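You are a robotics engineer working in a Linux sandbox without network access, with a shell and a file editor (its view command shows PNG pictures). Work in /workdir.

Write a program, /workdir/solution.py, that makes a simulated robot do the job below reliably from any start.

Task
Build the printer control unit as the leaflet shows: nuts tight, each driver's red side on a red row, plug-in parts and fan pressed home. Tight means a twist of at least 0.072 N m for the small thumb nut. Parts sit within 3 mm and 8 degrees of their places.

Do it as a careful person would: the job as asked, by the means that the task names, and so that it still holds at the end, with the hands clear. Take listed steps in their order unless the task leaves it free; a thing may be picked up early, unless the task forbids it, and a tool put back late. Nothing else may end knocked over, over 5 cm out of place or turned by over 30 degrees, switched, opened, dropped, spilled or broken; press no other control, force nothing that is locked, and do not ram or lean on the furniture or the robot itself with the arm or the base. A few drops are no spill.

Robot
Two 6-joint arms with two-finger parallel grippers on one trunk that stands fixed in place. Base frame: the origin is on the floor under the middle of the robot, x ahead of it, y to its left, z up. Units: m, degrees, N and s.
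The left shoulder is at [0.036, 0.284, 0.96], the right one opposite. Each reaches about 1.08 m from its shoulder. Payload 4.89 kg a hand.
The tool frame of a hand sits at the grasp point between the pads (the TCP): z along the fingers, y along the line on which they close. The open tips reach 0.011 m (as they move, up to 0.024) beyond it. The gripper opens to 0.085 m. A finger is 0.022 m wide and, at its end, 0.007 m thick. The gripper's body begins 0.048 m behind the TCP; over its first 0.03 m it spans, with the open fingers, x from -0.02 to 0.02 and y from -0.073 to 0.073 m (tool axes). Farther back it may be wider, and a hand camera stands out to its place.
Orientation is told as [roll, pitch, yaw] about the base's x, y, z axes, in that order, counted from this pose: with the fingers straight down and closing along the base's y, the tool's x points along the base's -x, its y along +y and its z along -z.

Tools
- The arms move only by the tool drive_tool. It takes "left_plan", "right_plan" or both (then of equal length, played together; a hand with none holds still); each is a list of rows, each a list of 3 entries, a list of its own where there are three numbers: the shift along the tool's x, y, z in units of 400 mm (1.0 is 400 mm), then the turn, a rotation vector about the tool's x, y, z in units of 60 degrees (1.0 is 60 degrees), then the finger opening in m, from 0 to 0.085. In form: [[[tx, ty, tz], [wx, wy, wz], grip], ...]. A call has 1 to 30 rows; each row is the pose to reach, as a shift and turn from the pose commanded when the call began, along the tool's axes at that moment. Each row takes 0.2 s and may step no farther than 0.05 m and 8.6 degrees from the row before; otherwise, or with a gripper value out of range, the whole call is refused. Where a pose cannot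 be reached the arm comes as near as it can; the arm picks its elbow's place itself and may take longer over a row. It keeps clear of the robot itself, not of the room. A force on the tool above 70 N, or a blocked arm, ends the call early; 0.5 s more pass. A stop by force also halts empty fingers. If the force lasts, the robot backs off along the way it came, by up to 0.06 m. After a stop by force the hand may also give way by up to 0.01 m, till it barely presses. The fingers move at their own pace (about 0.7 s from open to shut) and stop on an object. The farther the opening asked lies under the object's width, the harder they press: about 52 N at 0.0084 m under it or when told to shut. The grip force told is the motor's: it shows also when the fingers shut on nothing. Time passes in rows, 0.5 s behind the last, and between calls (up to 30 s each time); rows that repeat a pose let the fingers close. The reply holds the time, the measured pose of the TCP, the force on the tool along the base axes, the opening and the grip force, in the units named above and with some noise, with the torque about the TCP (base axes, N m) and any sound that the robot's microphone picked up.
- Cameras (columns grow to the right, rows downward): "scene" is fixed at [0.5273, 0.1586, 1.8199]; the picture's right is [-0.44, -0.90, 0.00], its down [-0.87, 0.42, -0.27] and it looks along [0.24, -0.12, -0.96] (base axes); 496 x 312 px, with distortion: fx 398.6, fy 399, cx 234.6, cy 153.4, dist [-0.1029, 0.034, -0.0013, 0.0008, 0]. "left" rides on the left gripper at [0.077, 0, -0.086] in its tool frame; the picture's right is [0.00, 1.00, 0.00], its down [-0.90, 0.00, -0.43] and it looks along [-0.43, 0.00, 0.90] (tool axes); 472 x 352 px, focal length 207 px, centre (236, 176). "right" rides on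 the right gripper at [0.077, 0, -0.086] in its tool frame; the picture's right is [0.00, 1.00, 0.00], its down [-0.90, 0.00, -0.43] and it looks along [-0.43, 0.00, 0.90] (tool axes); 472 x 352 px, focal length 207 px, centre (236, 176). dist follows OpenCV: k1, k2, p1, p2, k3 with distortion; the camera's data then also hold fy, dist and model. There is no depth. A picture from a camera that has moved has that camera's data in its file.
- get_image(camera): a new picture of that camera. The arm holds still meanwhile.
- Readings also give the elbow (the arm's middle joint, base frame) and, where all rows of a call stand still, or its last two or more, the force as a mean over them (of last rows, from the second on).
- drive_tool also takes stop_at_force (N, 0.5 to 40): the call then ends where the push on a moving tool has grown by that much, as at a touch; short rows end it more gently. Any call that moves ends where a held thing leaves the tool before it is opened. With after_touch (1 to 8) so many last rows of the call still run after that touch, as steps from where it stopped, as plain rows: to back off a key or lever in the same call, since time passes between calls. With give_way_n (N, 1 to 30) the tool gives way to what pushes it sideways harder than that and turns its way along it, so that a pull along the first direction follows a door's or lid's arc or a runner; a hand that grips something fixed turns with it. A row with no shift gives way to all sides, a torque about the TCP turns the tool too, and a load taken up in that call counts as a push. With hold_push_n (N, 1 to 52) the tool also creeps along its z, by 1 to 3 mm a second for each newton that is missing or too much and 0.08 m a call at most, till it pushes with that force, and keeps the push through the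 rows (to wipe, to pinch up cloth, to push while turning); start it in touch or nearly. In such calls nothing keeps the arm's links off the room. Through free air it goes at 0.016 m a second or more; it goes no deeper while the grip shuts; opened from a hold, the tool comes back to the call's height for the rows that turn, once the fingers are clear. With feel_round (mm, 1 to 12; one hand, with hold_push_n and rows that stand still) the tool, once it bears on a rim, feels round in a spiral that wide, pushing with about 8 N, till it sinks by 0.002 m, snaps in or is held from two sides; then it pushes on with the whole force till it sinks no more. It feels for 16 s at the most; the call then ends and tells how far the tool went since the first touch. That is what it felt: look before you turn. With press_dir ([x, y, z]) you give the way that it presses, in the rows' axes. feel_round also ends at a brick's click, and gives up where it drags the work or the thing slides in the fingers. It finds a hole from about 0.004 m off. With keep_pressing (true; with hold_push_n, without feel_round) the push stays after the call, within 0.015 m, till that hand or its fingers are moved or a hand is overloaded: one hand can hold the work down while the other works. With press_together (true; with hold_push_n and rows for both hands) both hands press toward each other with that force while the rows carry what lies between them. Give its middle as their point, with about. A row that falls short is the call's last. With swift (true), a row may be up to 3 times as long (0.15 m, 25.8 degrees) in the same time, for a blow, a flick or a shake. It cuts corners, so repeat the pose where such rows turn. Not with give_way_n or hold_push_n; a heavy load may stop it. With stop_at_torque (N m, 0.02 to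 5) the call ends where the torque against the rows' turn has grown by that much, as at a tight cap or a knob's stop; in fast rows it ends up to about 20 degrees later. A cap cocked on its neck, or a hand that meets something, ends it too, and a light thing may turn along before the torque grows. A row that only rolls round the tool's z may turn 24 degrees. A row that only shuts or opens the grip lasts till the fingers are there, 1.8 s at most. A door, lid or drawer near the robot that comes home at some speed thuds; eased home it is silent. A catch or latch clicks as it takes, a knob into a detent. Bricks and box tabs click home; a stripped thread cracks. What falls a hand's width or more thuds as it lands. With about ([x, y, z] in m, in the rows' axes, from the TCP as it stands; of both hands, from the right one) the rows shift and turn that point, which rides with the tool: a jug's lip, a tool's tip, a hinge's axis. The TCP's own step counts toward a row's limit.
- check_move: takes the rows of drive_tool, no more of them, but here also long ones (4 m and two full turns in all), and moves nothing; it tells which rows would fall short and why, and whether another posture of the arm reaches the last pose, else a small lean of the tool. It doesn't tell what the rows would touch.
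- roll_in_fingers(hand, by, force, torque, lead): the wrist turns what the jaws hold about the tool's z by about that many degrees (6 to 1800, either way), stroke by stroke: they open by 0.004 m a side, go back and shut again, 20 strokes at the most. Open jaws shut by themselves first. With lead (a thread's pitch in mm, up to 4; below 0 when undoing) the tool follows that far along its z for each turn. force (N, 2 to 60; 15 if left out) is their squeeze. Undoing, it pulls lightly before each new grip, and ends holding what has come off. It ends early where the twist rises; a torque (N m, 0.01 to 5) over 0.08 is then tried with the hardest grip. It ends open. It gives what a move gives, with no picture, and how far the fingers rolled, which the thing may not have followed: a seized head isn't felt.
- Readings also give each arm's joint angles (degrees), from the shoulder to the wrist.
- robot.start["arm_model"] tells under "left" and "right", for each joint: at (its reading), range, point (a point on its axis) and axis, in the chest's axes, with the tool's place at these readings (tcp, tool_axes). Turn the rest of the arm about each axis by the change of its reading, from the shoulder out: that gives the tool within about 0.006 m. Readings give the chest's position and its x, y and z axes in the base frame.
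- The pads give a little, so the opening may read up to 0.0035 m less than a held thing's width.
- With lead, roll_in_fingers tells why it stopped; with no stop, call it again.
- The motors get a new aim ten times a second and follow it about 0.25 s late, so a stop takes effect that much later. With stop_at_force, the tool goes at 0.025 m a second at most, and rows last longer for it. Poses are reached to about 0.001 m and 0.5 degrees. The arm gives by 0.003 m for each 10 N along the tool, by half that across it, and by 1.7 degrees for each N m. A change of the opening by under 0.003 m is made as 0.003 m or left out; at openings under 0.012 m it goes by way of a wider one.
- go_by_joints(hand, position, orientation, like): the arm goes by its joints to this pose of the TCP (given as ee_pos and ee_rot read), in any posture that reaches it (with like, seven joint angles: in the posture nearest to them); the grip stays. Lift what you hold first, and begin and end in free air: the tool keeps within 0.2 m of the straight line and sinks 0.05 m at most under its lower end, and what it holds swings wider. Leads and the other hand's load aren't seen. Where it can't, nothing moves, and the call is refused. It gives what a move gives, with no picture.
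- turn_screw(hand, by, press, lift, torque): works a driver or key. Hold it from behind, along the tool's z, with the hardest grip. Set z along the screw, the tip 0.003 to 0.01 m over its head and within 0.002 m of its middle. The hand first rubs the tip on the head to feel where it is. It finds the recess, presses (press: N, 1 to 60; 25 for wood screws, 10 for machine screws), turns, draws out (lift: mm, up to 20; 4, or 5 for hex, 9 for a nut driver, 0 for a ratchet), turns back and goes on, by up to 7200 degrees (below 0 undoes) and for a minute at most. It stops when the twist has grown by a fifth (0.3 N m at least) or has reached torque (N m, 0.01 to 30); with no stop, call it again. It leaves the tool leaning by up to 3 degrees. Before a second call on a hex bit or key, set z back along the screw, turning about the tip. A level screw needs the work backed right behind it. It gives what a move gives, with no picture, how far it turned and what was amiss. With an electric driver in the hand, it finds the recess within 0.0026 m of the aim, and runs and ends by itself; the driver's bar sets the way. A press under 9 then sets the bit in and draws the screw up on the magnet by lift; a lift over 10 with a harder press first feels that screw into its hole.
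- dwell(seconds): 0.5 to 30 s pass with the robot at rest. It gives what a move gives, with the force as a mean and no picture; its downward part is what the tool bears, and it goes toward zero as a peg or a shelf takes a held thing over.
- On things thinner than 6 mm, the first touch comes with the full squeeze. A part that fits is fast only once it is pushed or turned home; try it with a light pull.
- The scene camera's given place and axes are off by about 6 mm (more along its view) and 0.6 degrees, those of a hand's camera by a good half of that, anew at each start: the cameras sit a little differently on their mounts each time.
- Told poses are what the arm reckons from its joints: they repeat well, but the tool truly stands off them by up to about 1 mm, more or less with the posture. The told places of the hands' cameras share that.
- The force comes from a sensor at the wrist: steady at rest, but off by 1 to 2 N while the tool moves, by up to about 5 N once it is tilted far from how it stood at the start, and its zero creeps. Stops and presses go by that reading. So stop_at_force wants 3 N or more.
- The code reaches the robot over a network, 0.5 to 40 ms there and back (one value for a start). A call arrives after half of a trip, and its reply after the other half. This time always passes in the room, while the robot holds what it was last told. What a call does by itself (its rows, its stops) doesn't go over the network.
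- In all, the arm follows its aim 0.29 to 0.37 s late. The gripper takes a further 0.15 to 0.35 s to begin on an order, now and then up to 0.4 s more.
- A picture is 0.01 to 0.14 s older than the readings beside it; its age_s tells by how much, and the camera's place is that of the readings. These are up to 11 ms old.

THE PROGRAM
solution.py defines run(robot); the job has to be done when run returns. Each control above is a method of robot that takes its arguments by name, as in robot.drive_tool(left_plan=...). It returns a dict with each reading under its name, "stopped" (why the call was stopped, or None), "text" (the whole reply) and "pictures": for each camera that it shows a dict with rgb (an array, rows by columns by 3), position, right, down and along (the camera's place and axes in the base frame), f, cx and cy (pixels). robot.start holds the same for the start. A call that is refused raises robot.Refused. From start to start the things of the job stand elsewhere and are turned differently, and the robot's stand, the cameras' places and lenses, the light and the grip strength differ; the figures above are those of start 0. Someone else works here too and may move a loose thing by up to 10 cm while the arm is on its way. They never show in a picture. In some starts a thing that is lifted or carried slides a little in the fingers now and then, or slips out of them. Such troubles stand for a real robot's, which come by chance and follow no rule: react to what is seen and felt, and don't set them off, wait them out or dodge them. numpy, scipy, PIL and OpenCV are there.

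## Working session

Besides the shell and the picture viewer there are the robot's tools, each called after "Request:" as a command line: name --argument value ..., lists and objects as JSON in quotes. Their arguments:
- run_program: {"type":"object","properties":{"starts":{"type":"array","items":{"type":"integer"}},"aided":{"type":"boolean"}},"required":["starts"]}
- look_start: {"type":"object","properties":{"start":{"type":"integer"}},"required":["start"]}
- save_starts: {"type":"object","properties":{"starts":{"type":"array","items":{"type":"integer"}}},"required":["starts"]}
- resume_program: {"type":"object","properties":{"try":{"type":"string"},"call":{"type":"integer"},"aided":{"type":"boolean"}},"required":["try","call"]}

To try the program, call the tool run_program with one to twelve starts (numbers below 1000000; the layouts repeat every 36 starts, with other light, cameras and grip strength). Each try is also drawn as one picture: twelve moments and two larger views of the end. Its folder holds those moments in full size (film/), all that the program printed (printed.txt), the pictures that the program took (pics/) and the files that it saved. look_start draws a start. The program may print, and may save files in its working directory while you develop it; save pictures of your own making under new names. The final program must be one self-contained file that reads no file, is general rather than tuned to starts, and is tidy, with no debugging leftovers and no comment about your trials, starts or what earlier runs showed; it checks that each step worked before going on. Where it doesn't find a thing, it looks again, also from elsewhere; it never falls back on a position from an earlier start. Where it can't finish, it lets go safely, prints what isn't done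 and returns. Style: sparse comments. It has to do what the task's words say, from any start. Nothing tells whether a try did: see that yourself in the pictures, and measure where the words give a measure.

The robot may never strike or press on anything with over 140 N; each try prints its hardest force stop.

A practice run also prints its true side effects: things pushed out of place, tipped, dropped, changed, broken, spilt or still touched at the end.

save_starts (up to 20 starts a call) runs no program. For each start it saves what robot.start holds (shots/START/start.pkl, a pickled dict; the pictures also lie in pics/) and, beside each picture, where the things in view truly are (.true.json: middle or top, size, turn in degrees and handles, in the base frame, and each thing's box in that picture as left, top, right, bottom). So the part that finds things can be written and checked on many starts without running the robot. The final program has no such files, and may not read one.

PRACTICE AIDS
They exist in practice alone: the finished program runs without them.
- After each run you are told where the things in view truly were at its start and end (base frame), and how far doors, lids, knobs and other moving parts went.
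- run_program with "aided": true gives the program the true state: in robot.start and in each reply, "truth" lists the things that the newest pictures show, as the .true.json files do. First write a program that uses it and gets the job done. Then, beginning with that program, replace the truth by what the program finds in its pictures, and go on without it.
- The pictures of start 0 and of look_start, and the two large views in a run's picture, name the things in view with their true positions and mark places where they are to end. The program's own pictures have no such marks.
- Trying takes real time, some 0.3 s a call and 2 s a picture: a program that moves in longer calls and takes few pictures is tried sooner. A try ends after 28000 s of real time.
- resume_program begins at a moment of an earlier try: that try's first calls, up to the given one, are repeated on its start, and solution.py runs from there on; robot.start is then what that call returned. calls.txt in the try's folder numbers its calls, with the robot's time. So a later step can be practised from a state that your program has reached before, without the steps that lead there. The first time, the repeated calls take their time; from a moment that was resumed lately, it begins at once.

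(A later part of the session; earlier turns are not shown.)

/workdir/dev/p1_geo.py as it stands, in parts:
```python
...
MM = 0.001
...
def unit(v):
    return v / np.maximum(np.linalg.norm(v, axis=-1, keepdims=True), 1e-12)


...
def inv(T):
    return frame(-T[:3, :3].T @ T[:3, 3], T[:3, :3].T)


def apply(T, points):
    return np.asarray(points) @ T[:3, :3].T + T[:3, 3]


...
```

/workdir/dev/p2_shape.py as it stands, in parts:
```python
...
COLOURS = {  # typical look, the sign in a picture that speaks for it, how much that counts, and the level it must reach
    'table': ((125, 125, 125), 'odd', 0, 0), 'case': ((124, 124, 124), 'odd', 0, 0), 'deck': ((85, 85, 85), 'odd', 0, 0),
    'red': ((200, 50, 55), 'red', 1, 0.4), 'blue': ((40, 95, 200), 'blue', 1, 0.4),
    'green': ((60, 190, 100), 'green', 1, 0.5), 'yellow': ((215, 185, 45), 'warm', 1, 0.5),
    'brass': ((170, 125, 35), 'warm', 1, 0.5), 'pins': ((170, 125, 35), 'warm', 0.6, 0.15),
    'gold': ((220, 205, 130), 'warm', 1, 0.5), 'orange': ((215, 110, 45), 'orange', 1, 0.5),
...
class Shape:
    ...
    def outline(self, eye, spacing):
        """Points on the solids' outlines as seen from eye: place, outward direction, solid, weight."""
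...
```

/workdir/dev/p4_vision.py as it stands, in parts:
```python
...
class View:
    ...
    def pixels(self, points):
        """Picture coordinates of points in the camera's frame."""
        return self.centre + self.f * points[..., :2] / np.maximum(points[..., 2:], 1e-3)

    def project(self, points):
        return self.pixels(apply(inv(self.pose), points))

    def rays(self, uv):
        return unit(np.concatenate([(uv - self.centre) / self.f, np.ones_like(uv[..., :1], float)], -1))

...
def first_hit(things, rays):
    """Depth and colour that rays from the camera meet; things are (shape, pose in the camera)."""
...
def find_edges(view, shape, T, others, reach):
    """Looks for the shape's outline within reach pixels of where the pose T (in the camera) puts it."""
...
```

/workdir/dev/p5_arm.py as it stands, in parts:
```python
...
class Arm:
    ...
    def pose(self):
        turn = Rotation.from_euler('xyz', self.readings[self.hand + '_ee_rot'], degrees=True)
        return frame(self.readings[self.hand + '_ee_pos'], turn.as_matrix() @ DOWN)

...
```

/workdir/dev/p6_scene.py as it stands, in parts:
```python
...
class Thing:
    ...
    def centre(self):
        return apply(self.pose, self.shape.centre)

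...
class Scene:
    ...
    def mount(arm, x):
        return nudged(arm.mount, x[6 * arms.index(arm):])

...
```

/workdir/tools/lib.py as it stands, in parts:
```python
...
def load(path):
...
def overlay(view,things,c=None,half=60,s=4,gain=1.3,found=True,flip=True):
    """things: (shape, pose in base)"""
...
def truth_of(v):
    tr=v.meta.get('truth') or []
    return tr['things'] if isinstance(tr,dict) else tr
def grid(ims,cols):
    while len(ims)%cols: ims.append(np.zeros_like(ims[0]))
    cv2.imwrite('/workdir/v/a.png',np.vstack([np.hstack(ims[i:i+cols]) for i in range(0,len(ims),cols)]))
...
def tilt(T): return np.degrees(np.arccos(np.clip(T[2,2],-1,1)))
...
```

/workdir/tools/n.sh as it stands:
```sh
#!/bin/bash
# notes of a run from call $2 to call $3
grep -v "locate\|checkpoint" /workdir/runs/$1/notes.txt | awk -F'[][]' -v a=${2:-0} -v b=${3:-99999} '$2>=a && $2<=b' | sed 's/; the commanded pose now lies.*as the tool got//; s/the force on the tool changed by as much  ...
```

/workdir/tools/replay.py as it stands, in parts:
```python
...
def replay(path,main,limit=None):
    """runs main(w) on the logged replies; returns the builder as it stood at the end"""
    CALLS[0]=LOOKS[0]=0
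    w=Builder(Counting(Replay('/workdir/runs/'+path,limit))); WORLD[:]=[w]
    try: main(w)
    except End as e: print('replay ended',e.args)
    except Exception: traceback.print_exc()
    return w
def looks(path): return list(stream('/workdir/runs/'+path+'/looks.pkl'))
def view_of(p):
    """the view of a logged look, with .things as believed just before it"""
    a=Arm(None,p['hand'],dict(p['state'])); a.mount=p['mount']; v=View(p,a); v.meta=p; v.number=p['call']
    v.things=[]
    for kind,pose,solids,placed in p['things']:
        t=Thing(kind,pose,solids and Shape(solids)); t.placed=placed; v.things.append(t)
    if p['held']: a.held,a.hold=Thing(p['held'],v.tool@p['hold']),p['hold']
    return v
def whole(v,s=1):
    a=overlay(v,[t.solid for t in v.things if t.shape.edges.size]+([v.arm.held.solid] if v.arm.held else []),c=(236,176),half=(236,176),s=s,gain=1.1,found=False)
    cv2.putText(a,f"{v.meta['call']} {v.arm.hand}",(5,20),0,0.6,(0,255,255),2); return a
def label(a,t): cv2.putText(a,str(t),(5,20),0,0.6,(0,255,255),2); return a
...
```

```bash
cd /workdir && tools/n.sh 017_start3 200
```

```text
[204] hold driver 37 q [0.51, 0.17, 0.52, 0.21, 0.45, 0.52] moved [-0.02  0.01  0.1 ] [-0.  -0.1  0. ]
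[209] touch driver rise 4.6
[211]   rise 2.1 lateral [0.3 0.8] [-0.4 -0.5 10.7] 9.2
[211]   rise 2.1 lateral [0.3 0.8] [-0.4 -0.5 10.7] 9.2
[216] probe driver 2.8
[217]    |  ['heard: snap']
[218] pressed -0.3 [-5.5  2.7 25.9]
[219] === slot 10 driver
[224] descent driver pass lowest True touched True early -1.4 [ 0.1 -0.9  1.1]
[226] grip width 20.3 of 20.5
[230] hold driver 39 q [0.42, 0.35, 0.29, 0.4, 0.24, 0.38] moved [ 0.6  -0.04  0.12] [-0.  -1.2  0.1]
[235] handover touched False early 0.5 width 9.2 of 9.4 [0.2 1.  1.3] [ 1.3 -0.1  0.2]
[241] hold driver 40 q [0.43, 0.18, 0.44, 0.19, 0.39, 0.49] moved [-0.45  0.01 -0.07] [-0.  -0.2  0. ]
[246] hold driver 41 q [0.41, 0.18, 0.4, 0.45, 0.39, 0.46] moved [-0.07  0.01  0.01] [-0.  -0.1  0. ]
[251] touch driver rise 5.0
[253]   rise 4.4 lateral [0.1 0.6] [-3.1 -1.2 11.2] 9.2
[254]    |  ['the right tool went since the first touch: [-0.003, -0.0016, -0.0003]']
[255]   rise 4.1 lateral [ 1.6 -2.5] [1.8 0.8 4.6] 9.2
[258] hold driver 42 q [0.43, 0.2, 0.43, 0.46, 0.42, 0.47] moved [-0.17  0.01 -0.03] [-0. -0.  0.]
[263] hold driver 43 q [0.41, 0.18, 0.4, 0.44, 0.39, 0.44] moved [-0.    0.01  0.02] [-0. -0.  0.]
[268] touch driver rise 5.1
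[270]   rise 4.1 lateral [-0.3  1. ] [ 0.4 -1.  10.9] 9.2
[271]    | stopped in row 3: it sank and bears again, or is held from two sides ['the right tool went since the first touch: [-0.0015, -0.0033, -0.0005]']
[271]   rise 3.6 lateral [ 2.  -0.2] [-0.8 -0.1  1.9] 9.2
[276] probe driver 4.1
[277]    |  ['heard: snap']
[278] pressed -1.0 [-1.8  1.3 25. ]
[279] === slot 13 red fuse
[285] descent red fuse pass lowest True touched True early -1.3 [-0.1 -0.1  0.4]
[287] grip width 18.0 of 18.3
[290] hold red fuse 45 q [0.33, 0.24, 0.26, 0.26, 0.38, 0.41] moved [ 0.26 -0.   -0.03] [-0.  -0.5  0. ]
[294] handover touched False early -0.3 width 5.6 of 5.2 [ 0.7 -1.3 -0.2] [0.2 2.6 0.7]
[299] hold red fuse 46 q [0.07, 0.14, 0.02, 0.14, 0.16, 0.07] moved [0.46 0.01 0.16] [-0.   0.1  0. ]
[304] hold red fuse 47 q [0.12, 0.02, 0.02, 0.12, 0.11, 0.16] moved [ 0.49 -0.    0.18] [-0.   0.1  0. ]
[309] hold red fuse 48 q [0.13, 0.02, 0.02, 0.12, 0.14, 0.17] moved [ 0.31 -0.    0.1 ] [0.  0.1 0. ]
[314] hold red fuse 49 q [0.13, 0.03, 0.02, 0.12, 0.15, 0.17] moved [0.57 0.   0.2 ] [-0.   0.2  0. ]
[319] touch red fuse rise 6.3
[320]    |  ['heard: snap']
[321]   rise 1.1 lateral [0.3 0. ] [-3.3 -1.6 10.8] 5.199999999999999
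[321]   rise 1.1 lateral [0.3 0. ] [-3.3 -1.6 10.8] 5.199999999999999
[326] probe red fuse 0.4
[328] pressed -0.3 [-6.  -3.5 26.1]
[329] === slot 14 blue fuse
[334] descent blue fuse move lowest True touched True early -1.8 [-0.7  0.1  1.4]
[336] grip width 19.3 of 19.2
[347] descent blue fuse pass lowest True touched True early -1.1 [0.1 0.  1.4]
[349] grip width 18.0 of 18.3
[352] hold blue fuse 52 q [0.41, 0.2, 0.35, 0.39, 0.3, 0.41] moved [-0.44 -0.03 -0.2 ] [ 0.  -0.5  0. ]
[357] handover touched False early 0.0 width 5.2 of 5.2 [ 1.6  3.3 -0.9] [-1.5 -1.   1.3]
[363] hold blue fuse 53 q [0.07, 0.08, 0.03, 0.09, 0.12, 0.02] moved [-0.03  0.   -0.01] [-0. -0.  0.]
[368] hold blue fuse 54 q [0.04, 0.01, 0.0, 0.06, 0.09, 0.02] moved [ 0.05 -0.    0.01] [ 0.  0. -0.]
[373] touch blue fuse rise 5.4
[374]    |  ['heard: snap']
[375]   rise 0.9 lateral [-0.7 -0. ] [-0.6  0.  10.5] 5.199999999999999
[375]   rise 0.9 lateral [-0.7 -0. ] [-0.6  0.  10.5] 5.199999999999999
[380] probe blue fuse 0.3
[382] pressed -0.3 [-7.4  2.2 23.4]
[383] === slot 15 plug
[388] descent plug pass lowest True touched True early -1.6 [-0.5  0.1  1.2]
[390] grip width 16.0 of 15.9
[394] hold plug 56 q [0.28, 0.2, 0.24, 0.29, 0.29, 0.19] moved [-0.16  0.01  0.05] [-0.   0.6  0. ]
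[398] handover touched False early 0.2 width 16.0 of 15.9 [0.7 0.  0. ] [ 0.   1.3 -0.5]
[403] hold plug 57 q [0.57, 0.52, 0.59, 0.6, 0.48, 0.59] moved [0.06 0.02 0.15] [-0.  -0.8  0. ]
[408] hold plug 58 q [0.57, 0.24, 0.62, 0.55, 0.55, 0.6] moved [0.05 0.01 0.03] [-0.   0.2  0. ]
[413] touch plug rise 7.0
[415]   rise 4.5 lateral [0.5 0.7] [-1.2 -2.6  9.9] 16.0
[415]   rise 4.5 lateral [0.5 0.7] [-1.2 -2.6  9.9] 16.0
[420] probe plug 4.8
[421]    |  ['heard: snap']
[422] pressed 0.1 [-8.7 -4.7 24.2]
[423] === slot 16 plug
[429] descent plug move lowest False touched False early 0.3 [-0.1 -0.1  4.2]
[430] grip width 20.9 of 21.0
[444] descent plug move lowest True touched True early -1.5 [-0.1 -0.3  0.8]
[446] grip width 16.0 of 15.9
[457] descent plug move lowest True touched True early -0.9 [ 0.3 -0.8  0.9]
[459] grip width 16.0 of 15.9
[470] descent plug move lowest True touched True early -1.1 [ 0.4 -0.6  0.9]
[472] grip width 16.0 of 15.9
[483] descent plug pass lowest False touched False early -0.2 [ 0.4 -0.3  0.5]
[484] grip width 0.0 of 15.9
[486] SETBACK plug Setback('the fingers did not get hold of it') take
[489] gone plug
[502] descent plug pass lowest True touched True early -1.2 [0.6 0.1 0.9]
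[504] grip width 16.0 of 15.9
[508] hold plug 71 q [0.41, 0.08, 0.43, 0.08, 0.39, 0.34] moved [-0.68 -0.03 -0.21] [-0.   0.1  0.1]
[512] handover touched False early -0.5 width 16.0 of 15.9 [-0.2 -0.5  0.1] [ 1.5  1.4 -0.1]
[518] hold plug 72 q [0.54, 0.49, 0.03, 0.53, 0.31, 0.47] moved [ 0.34 -0.02  0.12] [ 0. -1. -0.]
[523] SETBACK plug Moved('the board is not where it was') sight
[556] SETBACK plug Missing('it is not to be seen') pick
[566] descent plug pass lowest True touched True early -1.1 [-0.6 -0.1  1. ]
[568] grip width 16.0 of 15.9
[571] hold plug 89 q [0.17, 0.0, 0.23, 0.07, 0.03, 0.16] moved [-1.52  0.   -0.63] [-0. -1.  0.]
[575] handover touched False early -0.3 width 0.0 of 15.9 [ 0.9  2.1 -0.6] [ 0.6 -1.3 -0.4]
[577] SETBACK plug Setback('the other hand did not get hold of it') hand_over
[589] descent plug move lowest False touched False early 0.1 [ 0.8  0.9 -0.2]
[590] grip width 16.0 of 15.9
[605] descent plug pass lowest True touched True early -1.0 [-0.1  0.1  1.4]
[607] grip width 16.0 of 15.9
[610] hold plug 93 q [0.44, 0.42, 0.44, 0.44, 0.43, 0.33] moved [-0.25 -0.03 -0.08] [-0.1  0.4  0.1]
[614] handover touched False early 0.2 width 16.0 of 15.9 [ 2.3  1.3 -0.1] [-1.5  0.   1.2]
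[619] hold plug 94 q [0.53, 0.49, 0.08, 0.59, 0.42, 0.7] moved [ 0.86 -0.05  0.59] [ 0.1 -8.1 -0.1]
[621] SETBACK plug Moved('the board is not where it was') sight
[658] SETBACK plug Setback('there is no way to take hold of it') pick
[658] memory MB 359 cpu 68
```

```bash
cd /workdir && cat > tools/calls.py <<'E'
import sys,pickle,numpy as np
np.set_printoptions(precision=1,suppress=True,linewidth=200)
path,a,b=sys.argv[1],int(sys.argv[2]),int(sys.argv[3])
f=open('/workdir/runs/'+path+'/replies.pkl','rb'); pickle.load(f); n=0
while n<b:
    try: k,kw,r=pickle.load(f)
    except EOFError: break
    n+=1
    if n<a: continue
    if isinstance(r,str): print(n,k,'REFUSED',r); continue
    if k=='get_image': print(n,k,kw['camera']); continue
    h=kw.get('hand') or ('left' if 'left_plan' in kw else 'right')
    pl=kw.get(h+'_plan'); o={x:y for x,y in kw.items() if not x.endswith('_plan') and x not in('hand','press_dir')}
    print(n,h[0],(f"{len(pl)}r {np.array(pl[-1][0])*400} {np.array(pl[-1][1])*60} g{pl[-1][2]*1000:.0f}" if pl else k),o or '','->',np.array(r[h+'_ee_pos'])*1000,np.array(r[h+'_ee_rot']),'F',np.array(r[h+'_ft_force']),'w%.1f'%(r[h+'_grip_width']*1000),'t',r['time_s'],(r['stopped'] or '')[:25], r['text'] if len(sys.argv)>4 else '')
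E
python3 tools/calls.py 017_start3 207 219; echo;  python3 tools/calls.py 017_start2 196 206; python3 tools/calls.py 017_start2 238 244
```

```text
207 l 1r [-0.   0.2  0.2] [-0.1 -0.4 -0.1] g0  -> [810.2  29.8 828.5] [0.2 0.3 1.5] F [ 0.1 -0.3  0.5] w9.2 t 365.9  
208 l 1r [ 0.  -0.3 -0.3] [-0.1  0.2  0.4] g0  -> [809.4  29.2 828.4] [0.2 0.4 0.9] F [-0.2  0.2  0.2] w9.2 t 366.7  
209 l 7r [-0.9  0.3 10.1] [-0.1  0.1 -0.2] g0 {'stop_at_force': 5} -> [810.2  29.8 824.4] [0.2 0.4 0.9] F [ 0.5 -0.8  0.7] w9.2 t 368.5 stopped in row 6 (left ha 
210 l 9r [0. 0. 0.] [0. 0. 0.] g0 {'hold_push_n': 20} -> [810.8  29.3 821.8] [0.1 0.1 0.9] F [-2.   0.3 17.6] w9.2 t 370.9  
211 l 1r [ 0.   0.  -4.7] [0. 0. 0.] g0  -> [810.8  29.3 821.9] [0.1 0.1 0.9] F [-0.4 -0.5 10.7] w9.2 t 371.8  
212 l 1r [0. 0. 0.] [0. 0. 0.] g15  -> [810.8  29.3 822. ] [0.1 0.1 0.9] F [ 0.8 -0.1  0.1] w16.0 t 373.4  
213 l 2r [  0.   0. -12.] [0. 0. 0.] g15  -> [809.8  29.3 828.1] [0.4 0.5 0.9] F [ 0.8 -0.6 -0.3] w16.0 t 374.5  
214 l 2r [  0.1   0.1 -12.8] [0. 0. 0.] g15  -> [809.9  29.4 840.9] [0.4 0.5 0.9] F [ 0.3  0.  -0.3] w16.0 t 375.5  
215 l 5r [-0.1 -0.5 -0. ] [ 0.4 -0.5 -0. ] g0  -> [809.8  29.4 840.9] [0.1 0.1 0.9] F [-0.3  0.  -0.6] w0.0 t 377.2  
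216 l 7r [-0.2 -0.6 16. ] [ 0.1 -0.1  0. ] g0 {'stop_at_force': 4} -> [810.5  28.8 830.7] [0.1 0.1 0.9] F [ 0.3 -0.4  1.7] w0.0 t 378.9 stopped in row 6 (left ha 
217 l 9r [0. 0. 0.] [0. 0. 0.] g0 {'hold_push_n': 50} -> [810.6  28.3 827.4] [ 0.  -0.3  1. ] F [-12.    5.8  48.6] w0.0 t 381.4  
218 l 3r [ -0.1   0.  -14. ] [0. 0. 0.] g0  -> [810.6  28.1 827.6] [ 0.1 -0.1  1. ] F [-5.5  2.7 25.9] w0.0 t 382.6  
219 l 2r [  0.5   0.8 -13.3] [0.1 0.1 0.1] g0  -> [810.5  29.1 827.9] [-0.4  0.2  1. ] F [ 1.5 -1.1  2.4] w0.0 t 383.6  

196 l 1r [ 0.2  0.4 -0. ] [-0.1 -0.2 -0.4] g0  -> [854.3  30.  829.2] [-0.4  0.3  0.1] F [0.1 0.  0.2] w9.1 t 333.9  
197 l 1r [ 0.1 -0.7  0.1] [-0.1 -0.2  0.1] g0  -> [854.5  28.8 829.1] [-0.4  0.3  0.1] F [0.2 0.  0.7] w9.1 t 334.8  
198 l 7r [ 0.2  0.6 10.5] [-0.1 -0.2  0.1] g0 {'stop_at_force': 5} -> [854.3  29.  825.8] [ 0.1 -0.3  0.1] F [0.3 0.1 0.8] w9.1 t 336.4 stopped in row 5 (left ha 
199 l 9r [0. 0. 0.] [0. 0. 0.] g0 {'hold_push_n': 20} -> [854.6  29.  824.1] [-0.1 -0.5  0. ] F [-2.8  1.9 21. ] w9.1 t 338.8  
200 l 2r [-0.  -0.  -5.7] [0. 0. 0.] g0  -> [854.8  28.9 824.2] [ 0.  -0.2  0. ] F [-2.7  1.  10.8] w9.1 t 339.9  
201 l 1r [0. 0. 0.] [0. 0. 0.] g15  -> [854.7  28.7 823.6] [0. 0. 0.] F [-0.3 -0.1 -0.1] w15.7 t 341.5  
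202 l 2r [  0.   0. -12.] [0. 0. 0.] g15  -> [854.5  28.8 830.5] [ 0.  -0.1  0. ] F [-0.1  0.1 -0.2] w16.0 t 342.5  
203 l 2r [ -0.   0. -11.] [0. 0. 0.] g15  -> [853.9  29.  841.4] [0. 0. 0.] F [ 0.1  0.  -0.3] w15.7 t 343.6  
204 l 5r [-0.5  0.6 -0.1] [0. 0. 0.] g0  -> [854.9  29.9 841.8] [ 0.  -0.1  0. ] F [-0.1 -0.5  0.1] w0.0 t 345.6  
205 l 7r [ 0.5 -0.3 16.3] [0.  0.1 0. ] g0 {'stop_at_force': 4} -> [854.6  29.9 835.6] [ 0.  -0.1  0. ] F [-0.2 -0.2  1.4] w0.0 t 347.1 stopped in row 5 (left ha 
206 l 1r [ 0.1 -0.3 -5.9] [0.  0.1 0. ] g0  -> [854.3  29.  841.1] [0. 0. 0.] F [-0.2 -0.3 -0.1] w0.0 t 347.9  
238 r 1r [0. 0. 0.] [0. 0. 0.] g32  -> [779.8 145.9 795. ] [  0.  -44.8  90. ] F [-0.9  1.1 -2.2] w32.8 t 424.3  
239 r 5r [  0.   0. -50.] [0. 0. 0.] g32  -> [780.3 111.  830.3] [  0.  -44.8  90. ] F [-0.4  0.7 -3. ] w32.8 t 425.9  
240 r 22r [ 320.2  180.3 -459.5] [35. 35. 85.] g32  -> [ 602.3 -440.9  931.2] [-0.1  0.   0.2] F [ 0.8  0.5 -1. ] w32.8 t 431.0  
241 l 15r [ -75.1 -129.5   88.3] [-44.1   0.2  -0.2] g0  -> [855.3  29.8 843.3] [ 0.3 -0.2  0.1] F [-1.4  0.3 11.1] w9.1 t 434.7  
242 l 15r [135.3  -4.   58.3] [ 0.  0. -0.] g0  -> [720.   25.9 779.5] [0.2 0.1 0.1] F [0.1 0.  0.5] w9.1 t 438.4  
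243 l 5r [-0.  -0.1 15. ] [0. 0. 0.] g0 {'stop_at_force': 4} -> [720.3  25.8 768.5] [0.2 0.1 0.1] F [0.1 0.1 0.2] w9.1 t 440.0 stopped in row 5 (left ha 
244 l 1r [ 0.   0.  -0.6] [0. 0. 0.] g0  -> [720.2  25.8 769.6] [0.2 0.1 0.1] F [-0.2  0.2  0.4] w9.1 t 440.8  
```

```bash
cd /workdir && tools/n.sh 017_start7 170 | grep -v "hold "; echo; tools/n.sh 017_start11 190 | grep -v "hold "
```

```text
[176] handover touched False early 0.9 width 0.0 of 9.4 [-0.8  6.5 -1.2] [-0.2 -4.5  1.4]
[191] descent driver pass lowest True touched True early -0.3 [-0.3  0.   1.3]
[193] grip width 20.5 of 20.5
[201] handover touched False early -0.1 width 9.4 of 9.4 [-1.6  1.4  0.1] [-0.1  1.9 -0.1]
[217] touch driver rise 6.2
[219]   rise 5.5 lateral [0.  1.5] [-1.5  0.1  9.1] 9.4
[220]    | stopped in row 3: it sank and bears again, or is held from two sides ['the right tool went since the first touch: [-0.0024, 0.0001, -0.0048]', 'heard: snap']
[220]   rise 0.6 lateral [-0.5 -1.2] [-0.1  0.3  1. ] 9.4
[225] probe driver 1.4
[227] pressed 0.6 [-4.6 -2.3 26.1]
[228] === slot 10 driver
[234] descent driver pass lowest True touched True early -0.7 [-2.7  0.5  0.9]
[236] grip width 20.5 of 20.5
[244] handover touched False early 0.3 width 9.4 of 9.4 [-0.3  0.7  0.1] [0.  1.9 0.4]
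[258] touch driver rise 6.2
[260]   rise 5.6 lateral [-0.2  1.3] [-0.6  0.1 11.6] 9.4
[261]    | stopped in row 3: it sank and bears again, or is held from two sides ['the right tool went since the first touch: [-0.0026, -0.001, -0.0056]', 'heard: snap']
[261]   rise 0.0 lateral [ 0.2 -1.6] [-0.7 -0.2  2.5] 9.4
[266] probe driver 1.1
[268] pressed 0.4 [-4.  -1.6 24.6]
[269] === slot 13 red fuse
[275] descent red fuse pass lowest True touched True early -0.3 [-0.7  0.9  0.6]
[277] grip width 18.0 of 18.3
[284] handover touched False early -0.2 width 5.8 of 5.2 [-1.5  0.3  0.4] [0.9 2.7 0.2]
[297] touch red fuse rise 3.8
[298]    |  ['heard: snap']
[299]   rise -1.5 lateral [-0.1 -1.1] [-1.2  0.5 11.8] 5.0
[299]   rise -1.5 lateral [-0.1 -1.1] [-1.2  0.5 11.8] 5.0
[304] probe red fuse 1.2
[306] pressed 0.4 [-4.  -1.8 22.8]
[307] === slot 14 blue fuse
[313] descent blue fuse pass lowest True touched True early -0.6 [-0.8  0.8  1.3]
[315] grip width 18.0 of 18.3
[322] handover touched False early -0.4 width 5.8 of 5.2 [-0.5 -1.2 -1.3] [0.  4.1 0.8]
[337] touch blue fuse rise 7.8
[338]    |  ['heard: snap']
[339]   rise 2.5 lateral [ 0.  -1.2] [-1.1 -3.7  9.2] 5.0
[339]   rise 2.5 lateral [ 0.  -1.2] [-1.1 -3.7  9.2] 5.0
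[344] probe blue fuse 1.5
[346] pressed 0.6 [-8.1 -2.  24.3]
[347] === slot 15 plug
[353] descent plug pass lowest True touched True early 0.1 [-0.6  0.7  1.5]
[355] grip width 16.6 of 15.9
[362] handover touched False early -0.5 width 12.2 of 12.1 [ 1.  -1.7 -0.3] [-1.8  3.4  0.2]
[377] touch plug rise 8.7
[379]   rise 8.4 lateral [-0.5  0.3] [-3.4 -1.3 10.1] 12.200000000000001
[380]    | stopped in row 3: it sank and bears again, or is held from two sides ['the right tool went since the first touch: [-0.0017, -0.0024, -0.0067]', 'heard: snap']
[380]   rise 1.7 lateral [ 1.5 -1.3] [-2.   0.   2.6] 12.200000000000001
[385] probe plug 2.1
[387] pressed 1.6 [-8.2 -1.6 22.8]
[413] SETBACK plug Setback('it is not home') fill
[421] descent plug pass lowest False touched False early -0.4 [-0.2  0.5  0.1]
[422] grip width 15.8 of 15.9
[429] handover touched False early 0.2 width 16.6 of 15.9 [-1.7  0.7  1.4] [ 0.6  1.7 -0.5]
[433] SETBACK plug Setback('the right arm did not arrive: None') travel
[444] descent plug pass lowest True touched True early 0.0 [-0.7 -0.3  1.5]
[446] grip width 15.8 of 15.9
[453] handover touched False early -0.0 width 0.0 of 15.9 [ 0.   2.1 -0.7] [-1.   1.2  1. ]
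[476] descent plug pass lowest True touched True early -0.3 [-0.5  0.7  0.6]
[478] grip width 15.8 of 15.9
[485] handover touched False early 0.5 width 0.0 of 15.9 [-0.9  0.7  0.7] [ 0.   1.5 -0.7]
[508] descent plug pass lowest False touched False early 0.1 [-0.6  0.3  0.5]
[509] grip width 15.8 of 15.9
[516] handover touched False early -0.8 width 0.0 of 15.9 [ 0.2  1.7 -0.5] [0.3 1.  1.1]
[518] memory MB 291 cpu 45

[192] touch standoff rise 16.2
[192]   rise 16.2 lateral [0.7 0.1] [ 1.   1.1 -0.1] 12.7
[193]    | stopped in row 3: it sank and bears again, or is held from two sides ['the left tool went since the first touch: [0.0017, -0.0009, -0.0001]']
[193]   rise -1.6 lateral [ 2.7 -0.1] [ 0.2  0.5 -0.3] 12.7
[195] === slot 4 board
[201] descent board set lowest False touched False early 0.5 [0.1 0.1 0.2]
[202] grip width 56.0 of 56.0
[215] touch board rise 0.3
[215]   rise 0.3 lateral [-0.3  0.2] [0.3 0.7 3.6] 56.0
[215]   rise 0.3 lateral [-0.3  0.2] [0.3 0.7 3.6] 56.0
[217] === slot 9 driver
[222] descent driver pass lowest True touched True early -0.4 [ 0.1 -0.6  0.4]
[224] grip width 20.3 of 20.5
[231] handover touched False early 0.0 width 9.1 of 9.4 [0.2 0.2 2.4] [ 1.4 -0.8 -1. ]
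[251] touch driver rise 3.8
[252]    |  ['heard: snap']
[253]   rise -0.9 lateral [0.6 0.4] [-1.3 -0.3 10. ] 9.1
[253]   rise -0.9 lateral [0.6 0.4] [-1.3 -0.3 10. ] 9.1
[258] probe driver 0.7
[260] pressed -0.1 [-6.   2.2 26.1]
[261] === slot 10 driver
[266] descent driver pass lowest True touched True early -0.5 [-0.2  1.   2.3]
[268] grip width 20.3 of 20.5
[276] handover touched False early -0.2 width 9.1 of 9.4 [ 0.9  0.1 -1.5] [ 0.7 -1.7  2.9]
[292] touch driver rise 4.8
[293]    |  ['heard: snap']
[294]   rise -0.6 lateral [0.9 0.7] [-3.  -1.8  9.9] 9.1
[294]   rise -0.6 lateral [0.9 0.7] [-3.  -1.8  9.9] 9.1
[299] probe driver 0.4
[301] pressed -0.5 [-5.5 -2.7 24.2]
[302] === slot 13 red fuse
[308] descent red fuse pass lowest True touched True early -0.6 [0.4 1.1 0.3]
[310] grip width 18.1 of 18.3
[312]    | stopped in row 19: the held thing left the tool 
[312] SETBACK red fuse Setback('the left arm did not arrive: stopped in row 19: the held thing left the tool; the commanded pose is now the measured one') travel
[312] lost red fuse
[319] descent red fuse pass lowest True touched True early -0.5 [0.9 1.6 0.4]
[321] grip width 18.1 of 18.3
[329] handover touched False early -0.5 width 5.1 of 5.2 [ 1.6  0.1 -2.3] [ 0.2 -0.9  2.4]
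[344] touch red fuse rise 5.5
[346]   rise 5.3 lateral [ 0.7 -0.6] [-1.4  0.9  8.9] 5.1000000000000005
[347]    | stopped in row 3: it sank and bears again, or is held from two sides ['the right tool went since the first touch: [-0.0004, 0.0003, -0.0059]', 'heard: snap']
[347]   rise -0.7 lateral [0.7 0.5] [ 1.  -0.5  0.8] 5.1000000000000005
[352] probe red fuse 0.7
[354] pressed -0.2 [-5.8 -3.6 22.9]
[355] === slot 14 blue fuse
[361] descent blue fuse pass lowest True touched True early -0.4 [0.3 1.7 0.3]
[363] grip width 18.1 of 18.3
[370] handover touched False early 0.6 width 5.1 of 5.2 [ 1.3  1.1 -0.9] [ 1.  -2.   1.9]
[385] touch blue fuse rise 6.2
[387]   rise 5.9 lateral [-0.1 -0. ] [-2.1 -0.8  9. ] 5.1000000000000005
[388]    |  ['the right tool went since the first touch: [-0.0006, -0.001, -0.0022]']
[389]   rise 3.8 lateral [-1.1  0.7] [0.7 1.7 3.4] 5.1000000000000005
[394] probe blue fuse 4.3
[395]    |  ['heard: snap']
[396] pressed -0.3 [-5.6 -0.8 22.8]
[397] === slot 15 plug
[404] descent plug pass lowest True touched True early -0.2 [-0.2  1.1  0.2]
[406] grip width 16.0 of 15.9
[414] handover touched False early 0.1 width 12.3 of 12.1 [ 1.  -2.4 -2.7] [0.4 0.3 2.9]
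[435] touch plug rise 5.0
[437]   rise 4.5 lateral [-0.5  0.1] [-2.6 -1.5  9.4] 12.3
[438]    |  ['the right tool went since the first touch: [-0.0001, -0.0005, -0.0002]']
[439]   rise 4.1 lateral [0.  0.2] [-0.3  3.9  4.5] 12.3
[452] touch plug rise 5.0
[454]   rise 2.3 lateral [-0.4  0.2] [-2.3 -1.  10.1] 12.3
[454]   rise 2.3 lateral [-0.4  0.2] [-2.3 -1.  10.1] 12.3
[459] probe plug 4.3
[460]    |  ['heard: snap']
[461] pressed 0.2 [-5.5 -2.5 21.7]
[462] === slot 16 plug
[468] descent plug move lowest True touched True early 2.7 [1.  0.7 0. ]
[469] grip width 30.4 of 15.9
[477] descent plug move lowest True touched True early 2.2 [ 0.4  0.8 -0.3]
[478] grip width 30.0 of 15.9
[486] descent plug move lowest True touched True early 2.2 [1.2 0.6 0. ]
[487] grip width 30.0 of 15.9
[495] descent plug move lowest True touched True early 2.0 [ 0.9  1.1 -0.6]
[496] grip width 30.0 of 15.9
[504] descent plug move lowest True touched False early -1.8 [-1.9  0.8  3.2]
[505] grip width 20.7 of 21.0
[517] descent plug pass lowest True touched True early -0.3 [0.9 1.2 0.8]
[519] grip width 16.0 of 15.9
[527] handover touched False early -0.1 width 16.0 of 15.9 [ 2.1 -0.8 -2.4] [-0.2 -0.3  2.3]
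[543] SETBACK plug Moved('the board is not where it was') sight
[543] memory MB 299 cpu 39
```

```bash
cd /workdir && cat > /tmp/v2.py <<'E'
exec(open('/workdir/tools/replay.py').read())
ims=[]
L=looks('017_start2'); print([(p['call'],p['hand'][0]) for p in L if p['call']>180])
for p in L:
    if p['call'] in (193,) or 206<p['call']<216:
        v=view_of(p); b=[t for t in v.things if t.kind=='board'][0]
        c=v.project(apply(b.pose,np.array([-39,14.5,14])*MM))
        ims.append(label(overlay(v,[b.solid]+([v.arm.held.solid] if v.arm.held else []),c=c,half=45,s=4,found=False),p['call']))
grid(ims[:6],3)
E
python3 /tmp/v2.py
```

```text
[(183, 'l'), (188, 'l'), (193, 'l'), (209, 'l'), (211, 'l'), (213, 'l'), (215, 'l'), (217, 'l'), (219, 'l'), (224, 'r'), (233, 'r'), (249, 'l'), (263, 'l'), (277, 'l'), (291, 'l')]
```

View /workdir/v/a.png

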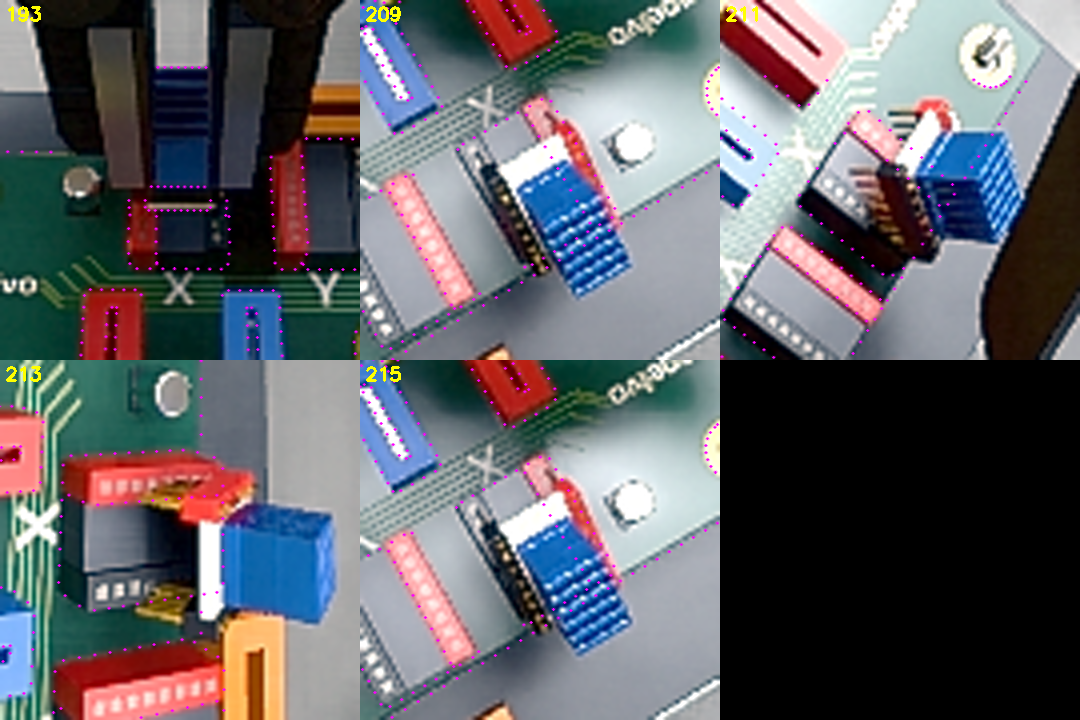

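```bash
cd /workdir && cat > /tmp/v3.py <<'E'
exec(open('/workdir/tools/replay.py').read())
L=looks('017_start2')
p=[p for p in L if p['call']==193][0]
for t in truth_of(view_of(p))[:40]:
    if t['name'] in('printer mainboard','stepper driver','power supply'): print(t)
E
python3 /tmp/v3.py | cut -c1-700
```

```text
{'name': 'power supply', 'centre': [0.839, -0.009, 0.758], 'size': [0.215, 0.115, 0.056], 'yaw': -90.0, 'tilt': 0, 'foot_top_z': [0.73, 0.786]}
{'name': 'printer mainboard', 'centre': [0.84, -0.009, 0.783], 'size': [0.18, 0.056, 0.01], 'yaw': -90.0, 'tilt': 0, 'foot_top_z': [0.778, 0.788]}
{'name': 'stepper driver', 'centre': [0.743, 0.385, 0.737], 'size': [0.015, 0.02, 0.022], 'yaw': -102.0, 'tilt': 104, 'foot_top_z': [0.727, 0.747]}
{'name': 'stepper driver', 'centre': [0.854, 0.029, 0.802], 'size': [0.015, 0.02, 0.022], 'yaw': -90.0, 'tilt': 1, 'foot_top_z': [0.791, 0.814]}
{'name': 'stepper driver', 'centre': [0.841, 0.391, 0.737], 'size': [0.015, 0.02, 0.022], 'yaw': -158.0, 'tilt': 104, 'foot_top_z': [0.727, 0.747]}
{'name': 'stepper driver', 'centre': [0.72, 0.225, 0.737], 'size': [0.015, 0.02, 0.022], 'yaw': -89.0, 'tilt': 104, 'foot_top_z': [0.727, 0.747]}
```

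```bash
cd /workdir && cat > /tmp/v2.py <<'E'
exec(open('/workdir/tools/replay.py').read())
ims=[]
for path,calls in (('017_start3',(314,368,408,518,523,621)),('017_start7',(292,332)),('017_start11',(380,430,538,543))):
  L=looks(path)
  for c in calls:
    p=min(L,key=lambda p:abs(p['call']-c))
    v=view_of(p); b=[t for t in v.things if t.kind=='board'][0]
    if not v.arm.held: print(path,c,'none'); continue
    cc=v.project(apply(v.arm.held.pose,np.array([0,0,-2])*MM))
    ims.append(label(overlay(v,[b.solid]+([v.arm.held.solid] if v.arm.held else []),c=cc,half=36,s=4,found=False),p['call']))
grid(ims,4)
E
python3 /tmp/v2.py; grep -h "locate" runs/017_start3/notes.txt | tail -12 | cut -c1-150; grep -h "locate" runs/017_start11/notes.txt | tail -5 | cut -c1-150
```

```text
[258] ('locate', 'board', 0.6969860271611045, 347.0263264164545, (2.218289143140114, 0.034430696217087546))
[263] ('locate', 'board', 0.7123691065406291, 363.0572680894943, (0.30371718731646347, 0.018159217425028254))
[299] ('locate', 'board', 0.6693269012509212, 278.78613364275486, (1.2563876771283622, 0.061858821825652464))
[304] ('locate', 'board', 0.6281378991002776, 272.1471963106819, (0.36866810991606125, 0.11565566274625748))
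[309] ('locate', 'board', 0.6495229355117346, 280.4900365920319, (0.15092294695371705, 0.1178162039800748))
[314] ('locate', 'board', 0.6280266761576292, 271.81980565340564, (0.44558934478324175, 0.033839854456818357))
[363] ('locate', 'board', 0.668455501278119, 282.6408427431114, (1.1585133509582137, 0.21884334920127482))
[368] ('locate', 'board', 0.6521915082655371, 276.740496342802, (0.2786032638029218, 0.03213741310482728))
[403] ('locate', 'board', 0.6711903326247317, 158.74873714985188, (0.6849537403282382, 0.08921324147906941))
[408] ('locate', 'board', 0.6612473534995253, 156.43330166032092, (0.21449184532959617, 0.02019267395840871))
[518] ('locate', 'board', 0.6705743003917735, 85.68279061942987, (0.8120811069430494, 0.03467254068601338))
[619] ('locate', 'board', 0.7483344493659707, 61.18534420070719, (2.55657503529713, 0.2598586272560921))
[430] ('locate', 'board', 0.5413919730855294, 205.20156852139945, (0.3430389754350594, 0.01659835613982074))
[442] ('locate', 'board', 0.6032432639864567, 215.33606101331023, (0.2934993817783815, 0.07122465723518481))
[447] ('locate', 'board', 0.5492354918862982, 207.86212230114484, (0.2044973658298117, 0.10268484822682038))
[533] ('locate', 'board', 0.5825160572514559, 106.7561132348474, (0.38665165459485423, 0.13611648416598304))
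[538] ('locate', 'board', 0.5702939534491233, 98.73766449712812, (1.4115943303128817, 0.1718754122522074))
```

View /workdir/v/a.png

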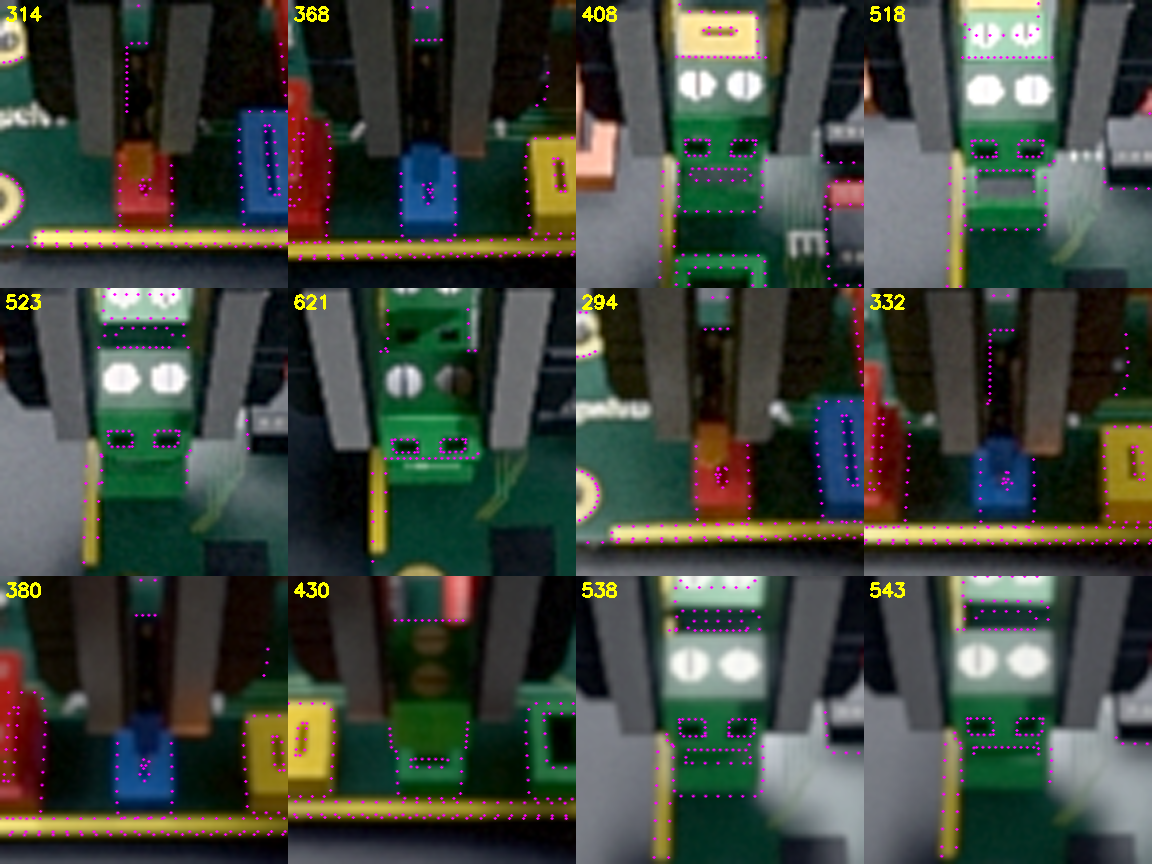

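```bash
cd /workdir && cat > /tmp/v2.py <<'E'
exec(open('/workdir/tools/replay.py').read())
ims=[]
L=looks('017_start3')
for c in (518,523):
    p=min(L,key=lambda p:abs(p['call']-c))
    v=view_of(p); b=[t for t in v.things if t.kind=='board'][0]; ims.append(whole(v))
    T=inv(v.pose)@b.pose; print(inv(T)[:3,3]/MM, v.arm.mount[:3,3]/MM)
    points, out, solid, weight = b.shape.outline(inv(T)[:3, 3], 3/v.f); print(len(points), np.bincount(solid))
    print(len(find_edges(v,b.shape,T,[],2)[0]))
grid(ims,2)
E
python3 /tmp/v2.py
```

```text
[129.7776 -17.6736 147.6836] [ 78.7133   2.1686 -90.6148]
724 [139  80  30  30  30  30  20  24  20  26  22  28  26  30  20  12  22  14  24   8   8  24  15  26  16]
284
[130.4191 -17.6925 140.0714] [ 78.7133   2.1686 -90.6148]
735 [140  80  30  30  30  30  20  24  21  26  22  29  26  30  20  14  22  14  25   8  10  24  16  26  18]
169
```

View /workdir/v/a.png

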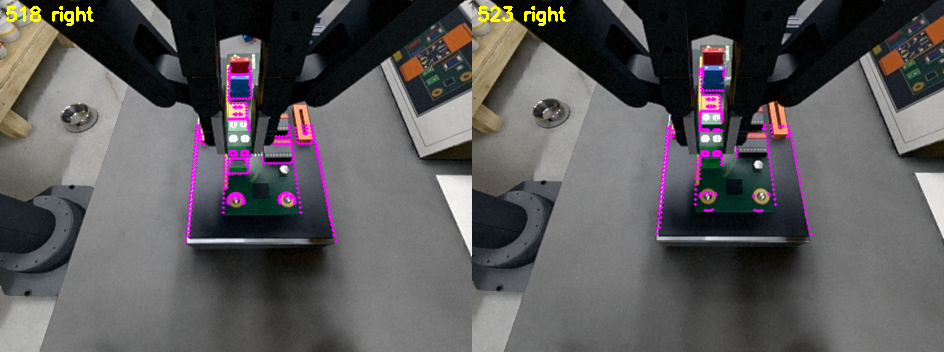

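```bash
cd /workdir && cat > /tmp/v2.py <<'E'
exec(open('/workdir/tools/replay.py').read())
L=looks('017_start3')
for c in (518,523):
    p=min(L,key=lambda p:abs(p['call']-c))
    view=view_of(p); b=[t for t in view.things if t.kind=='board'][0]; shape=b.shape; reach=2
    T=inv(view.pose)@b.pose
    points, out, solid, weight = shape.outline(inv(T)[:3, 3], 3/view.f)
    seen = apply(T, points)
    uv = view.pixels(seen)
    normal = unit(view.pixels(apply(T, points + out * 1e-4)) - uv)
    things, distance, inner = [(shape, T)], np.linalg.norm(seen, axis=1), shape.tint[solid]
    depth_in, tint_in = first_hit(things, view.rays(uv - normal * 0.7))
    depth_out, outer = first_hit(things, view.rays(uv + normal * 1.0))
    g=first_hit([(view.gripper, inv(view.arm.mount))], view.rays(uv))[0]
    m=(points[:,0]>0.045)
    for name,k in (('tint',tint_in == inner),('outer',outer != inner),('dout',depth_out > distance - 3 * MM),('din',depth_in > distance - 6 * MM),('grip',np.isinf(g))): print(name,k[m].sum(),m.sum())
    print(np.sort(g[m][np.isfinite(g[m])])[::10], view.arm.width)
E
python3 /tmp/v2.py
```

```text
tint 121 182
outer 182 182
dout 179 182
din 182 182
grip 182 182
[] 16.0
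tint 85 185
outer 153 185
dout 183 185
din 185 185
grip 184 185
[0.1325] 16.0
```

```bash
cd /workdir && cat >> /tmp/v2.py <<'E'
    bad=m&(tint_in!=inner)
    names=list(COLOURS)
    import collections; print(collections.Counter((int(s),names[a],names[b],bool(np.isfinite(d))) for s,a,b,d in zip(solid[bad],inner[bad],tint_in[bad],depth_in[bad])))
    print(np.abs(T[:3,:3]@T[:3,:3].T-np.eye(3)).max(), np.abs(b.pose[:3,:3]@b.pose[:3,:3].T-np.eye(3)).max())
E
python3 /tmp/v2.py | grep -v "^tint\|^outer\|^d\|^grip"
```

```text
[] 16.0
Counter({(0, 'pcb', 'table', False): 27, (5, 'gold', 'pcb', True): 10, (4, 'gold', 'pcb', True): 9, (24, 'hole', 'green', True): 7, (0, 'pcb', 'yellow', True): 6, (1, 'yellow', 'pcb', True): 2})
0.007014997415788986 0.010203132640529411
[0.1325] 16.0
Counter({(0, 'pcb', 'table', False): 30, (4, 'gold', 'pcb', True): 16, (5, 'gold', 'pcb', True): 15, (13, 'black', 'pcb', True): 11, (23, 'green', 'pcb', True): 9, (24, 'hole', 'green', True): 9, (0, 'pcb', 'yellow', True): 6, (1, 'yellow', 'pcb', True): 4})
0.021674190136252047 0.030921705794846988
```

```bash
cd /workdir && cat > /tmp/v2.py <<'E'
exec(open('/workdir/tools/replay.py').read())
ims=[]
for path,lo,hi in (('017_start7',436,520),('017_start11',463,512),('017_start3',424,480)):
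  L=looks(path)
  for i,p in enumerate(L):
    if lo<=p['call']<=hi and len(ims)<24:
      v=view_of(p)
      if v.arm.held: t=v.arm.held
      else:
        if i+1>=len(L): continue
        nxt=view_of(L[i+1]); 
        c=[t for t in (nxt.things if any(t.kind=='plug' and not t.placed for t in nxt.things) else v.things) if t.kind=='plug' and not t.placed]
        if not c: continue
        t=min(c,key=lambda t:np.linalg.norm(t.centre-v.tool[:3,3]))
      tr=[(u['centre'],u['yaw'],u['tilt']) for u in truth_of(v) if 'plug' in u['name'] and np.linalg.norm(np.array(u['centre'])-t.centre)<0.03]
      print(path[4:],p['call'],bool(v.arm.held),t.centre.round(4),'tilt %.0f'%tilt(t.pose),t.pose[2,:3].round(1),tr)
      ims.append(label(overlay(v,[t.solid],half=28,s=3,found=False),p['call']))
grid(ims,6)
E
python3 /tmp/v2.py
```

```text
start7 441 False [ 0.8404 -0.022   0.7409] tilt 0 [-0. -0.  1.] []
start7 449 True [ 0.8594 -0.0215  0.7893] tilt 45 [-0.7  0.   0.7] []
start7 464 False [ 0.8598 -0.0154  0.735 ] tilt 89 [1. 0. 0.] []
start7 467 False [ 0.8591 -0.0293  0.7347] tilt 91 [ 1.  0. -0.] [([0.86, -0.023, 0.74], 90.0, 0)]
start7 470 False [ 0.8607 -0.0272  0.7393] tilt 179 [-0. -0. -1.] [([0.86, -0.023, 0.74], 90.0, 0)]
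start7 473 False [ 0.8607 -0.0272  0.7393] tilt 179 [-0. -0. -1.] [([0.86, -0.023, 0.74], 90.0, 0)]
start7 481 True [ 0.86   -0.0211  0.7892] tilt 45 [-0.7  0.   0.7] []
start7 496 False [ 0.8598 -0.0243  0.7349] tilt 90 [1. 0. 0.] [([0.86, -0.016, 0.74], 89.0, 0)]
start7 499 False [ 0.8594 -0.0071  0.7347] tilt 91 [ 1. -0. -0.] [([0.86, -0.016, 0.74], 89.0, 0)]
start7 502 False [ 0.8586 -0.0249  0.7349] tilt 90 [1. 0. 0.] [([0.86, -0.016, 0.74], 89.0, 0)]
start7 505 False [ 0.8586 -0.0249  0.7349] tilt 90 [1. 0. 0.] [([0.86, -0.016, 0.74], 89.0, 0)]
start7 512 True [ 0.8606 -0.0222  0.7896] tilt 44 [ 0.7 -0.   0.7] [([0.86, -0.03, 0.789], 90.0, 45)]
start11 465 False [0.9752 0.3644 0.7358] tilt 88 [-1.  0.  0.] []
start11 474 False [0.9752 0.3645 0.7361] tilt 89 [ 1. -0.  0.] []
start11 483 False [0.975  0.3645 0.7362] tilt 89 [ 1. -0.  0.] []
start11 492 False [0.9752 0.3645 0.736 ] tilt 89 [ 1. -0.  0.] []
start11 501 False [0.8524 0.3882 0.7374] tilt 90 [ 1. -0.  0.] []
start3 426 False [0.8807 0.4111 0.737 ] tilt 90 [-1.  0.  0.] []
start3 438 False [0.8797 0.4108 0.7358] tilt 90 [ 1.  0. -0.] []
start3 441 False [0.8801 0.4111 0.7358] tilt 90 [ 1.  0. -0.] []
start3 454 False [0.88   0.4107 0.7358] tilt 90 [ 1. -0. -0.] []
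start3 467 False [0.8802 0.4109 0.7354] tilt 90 [ 1. -0. -0.] []
start3 480 False [0.8808 0.4108 0.7355] tilt 91 [ 1.  0. -0.] []
```

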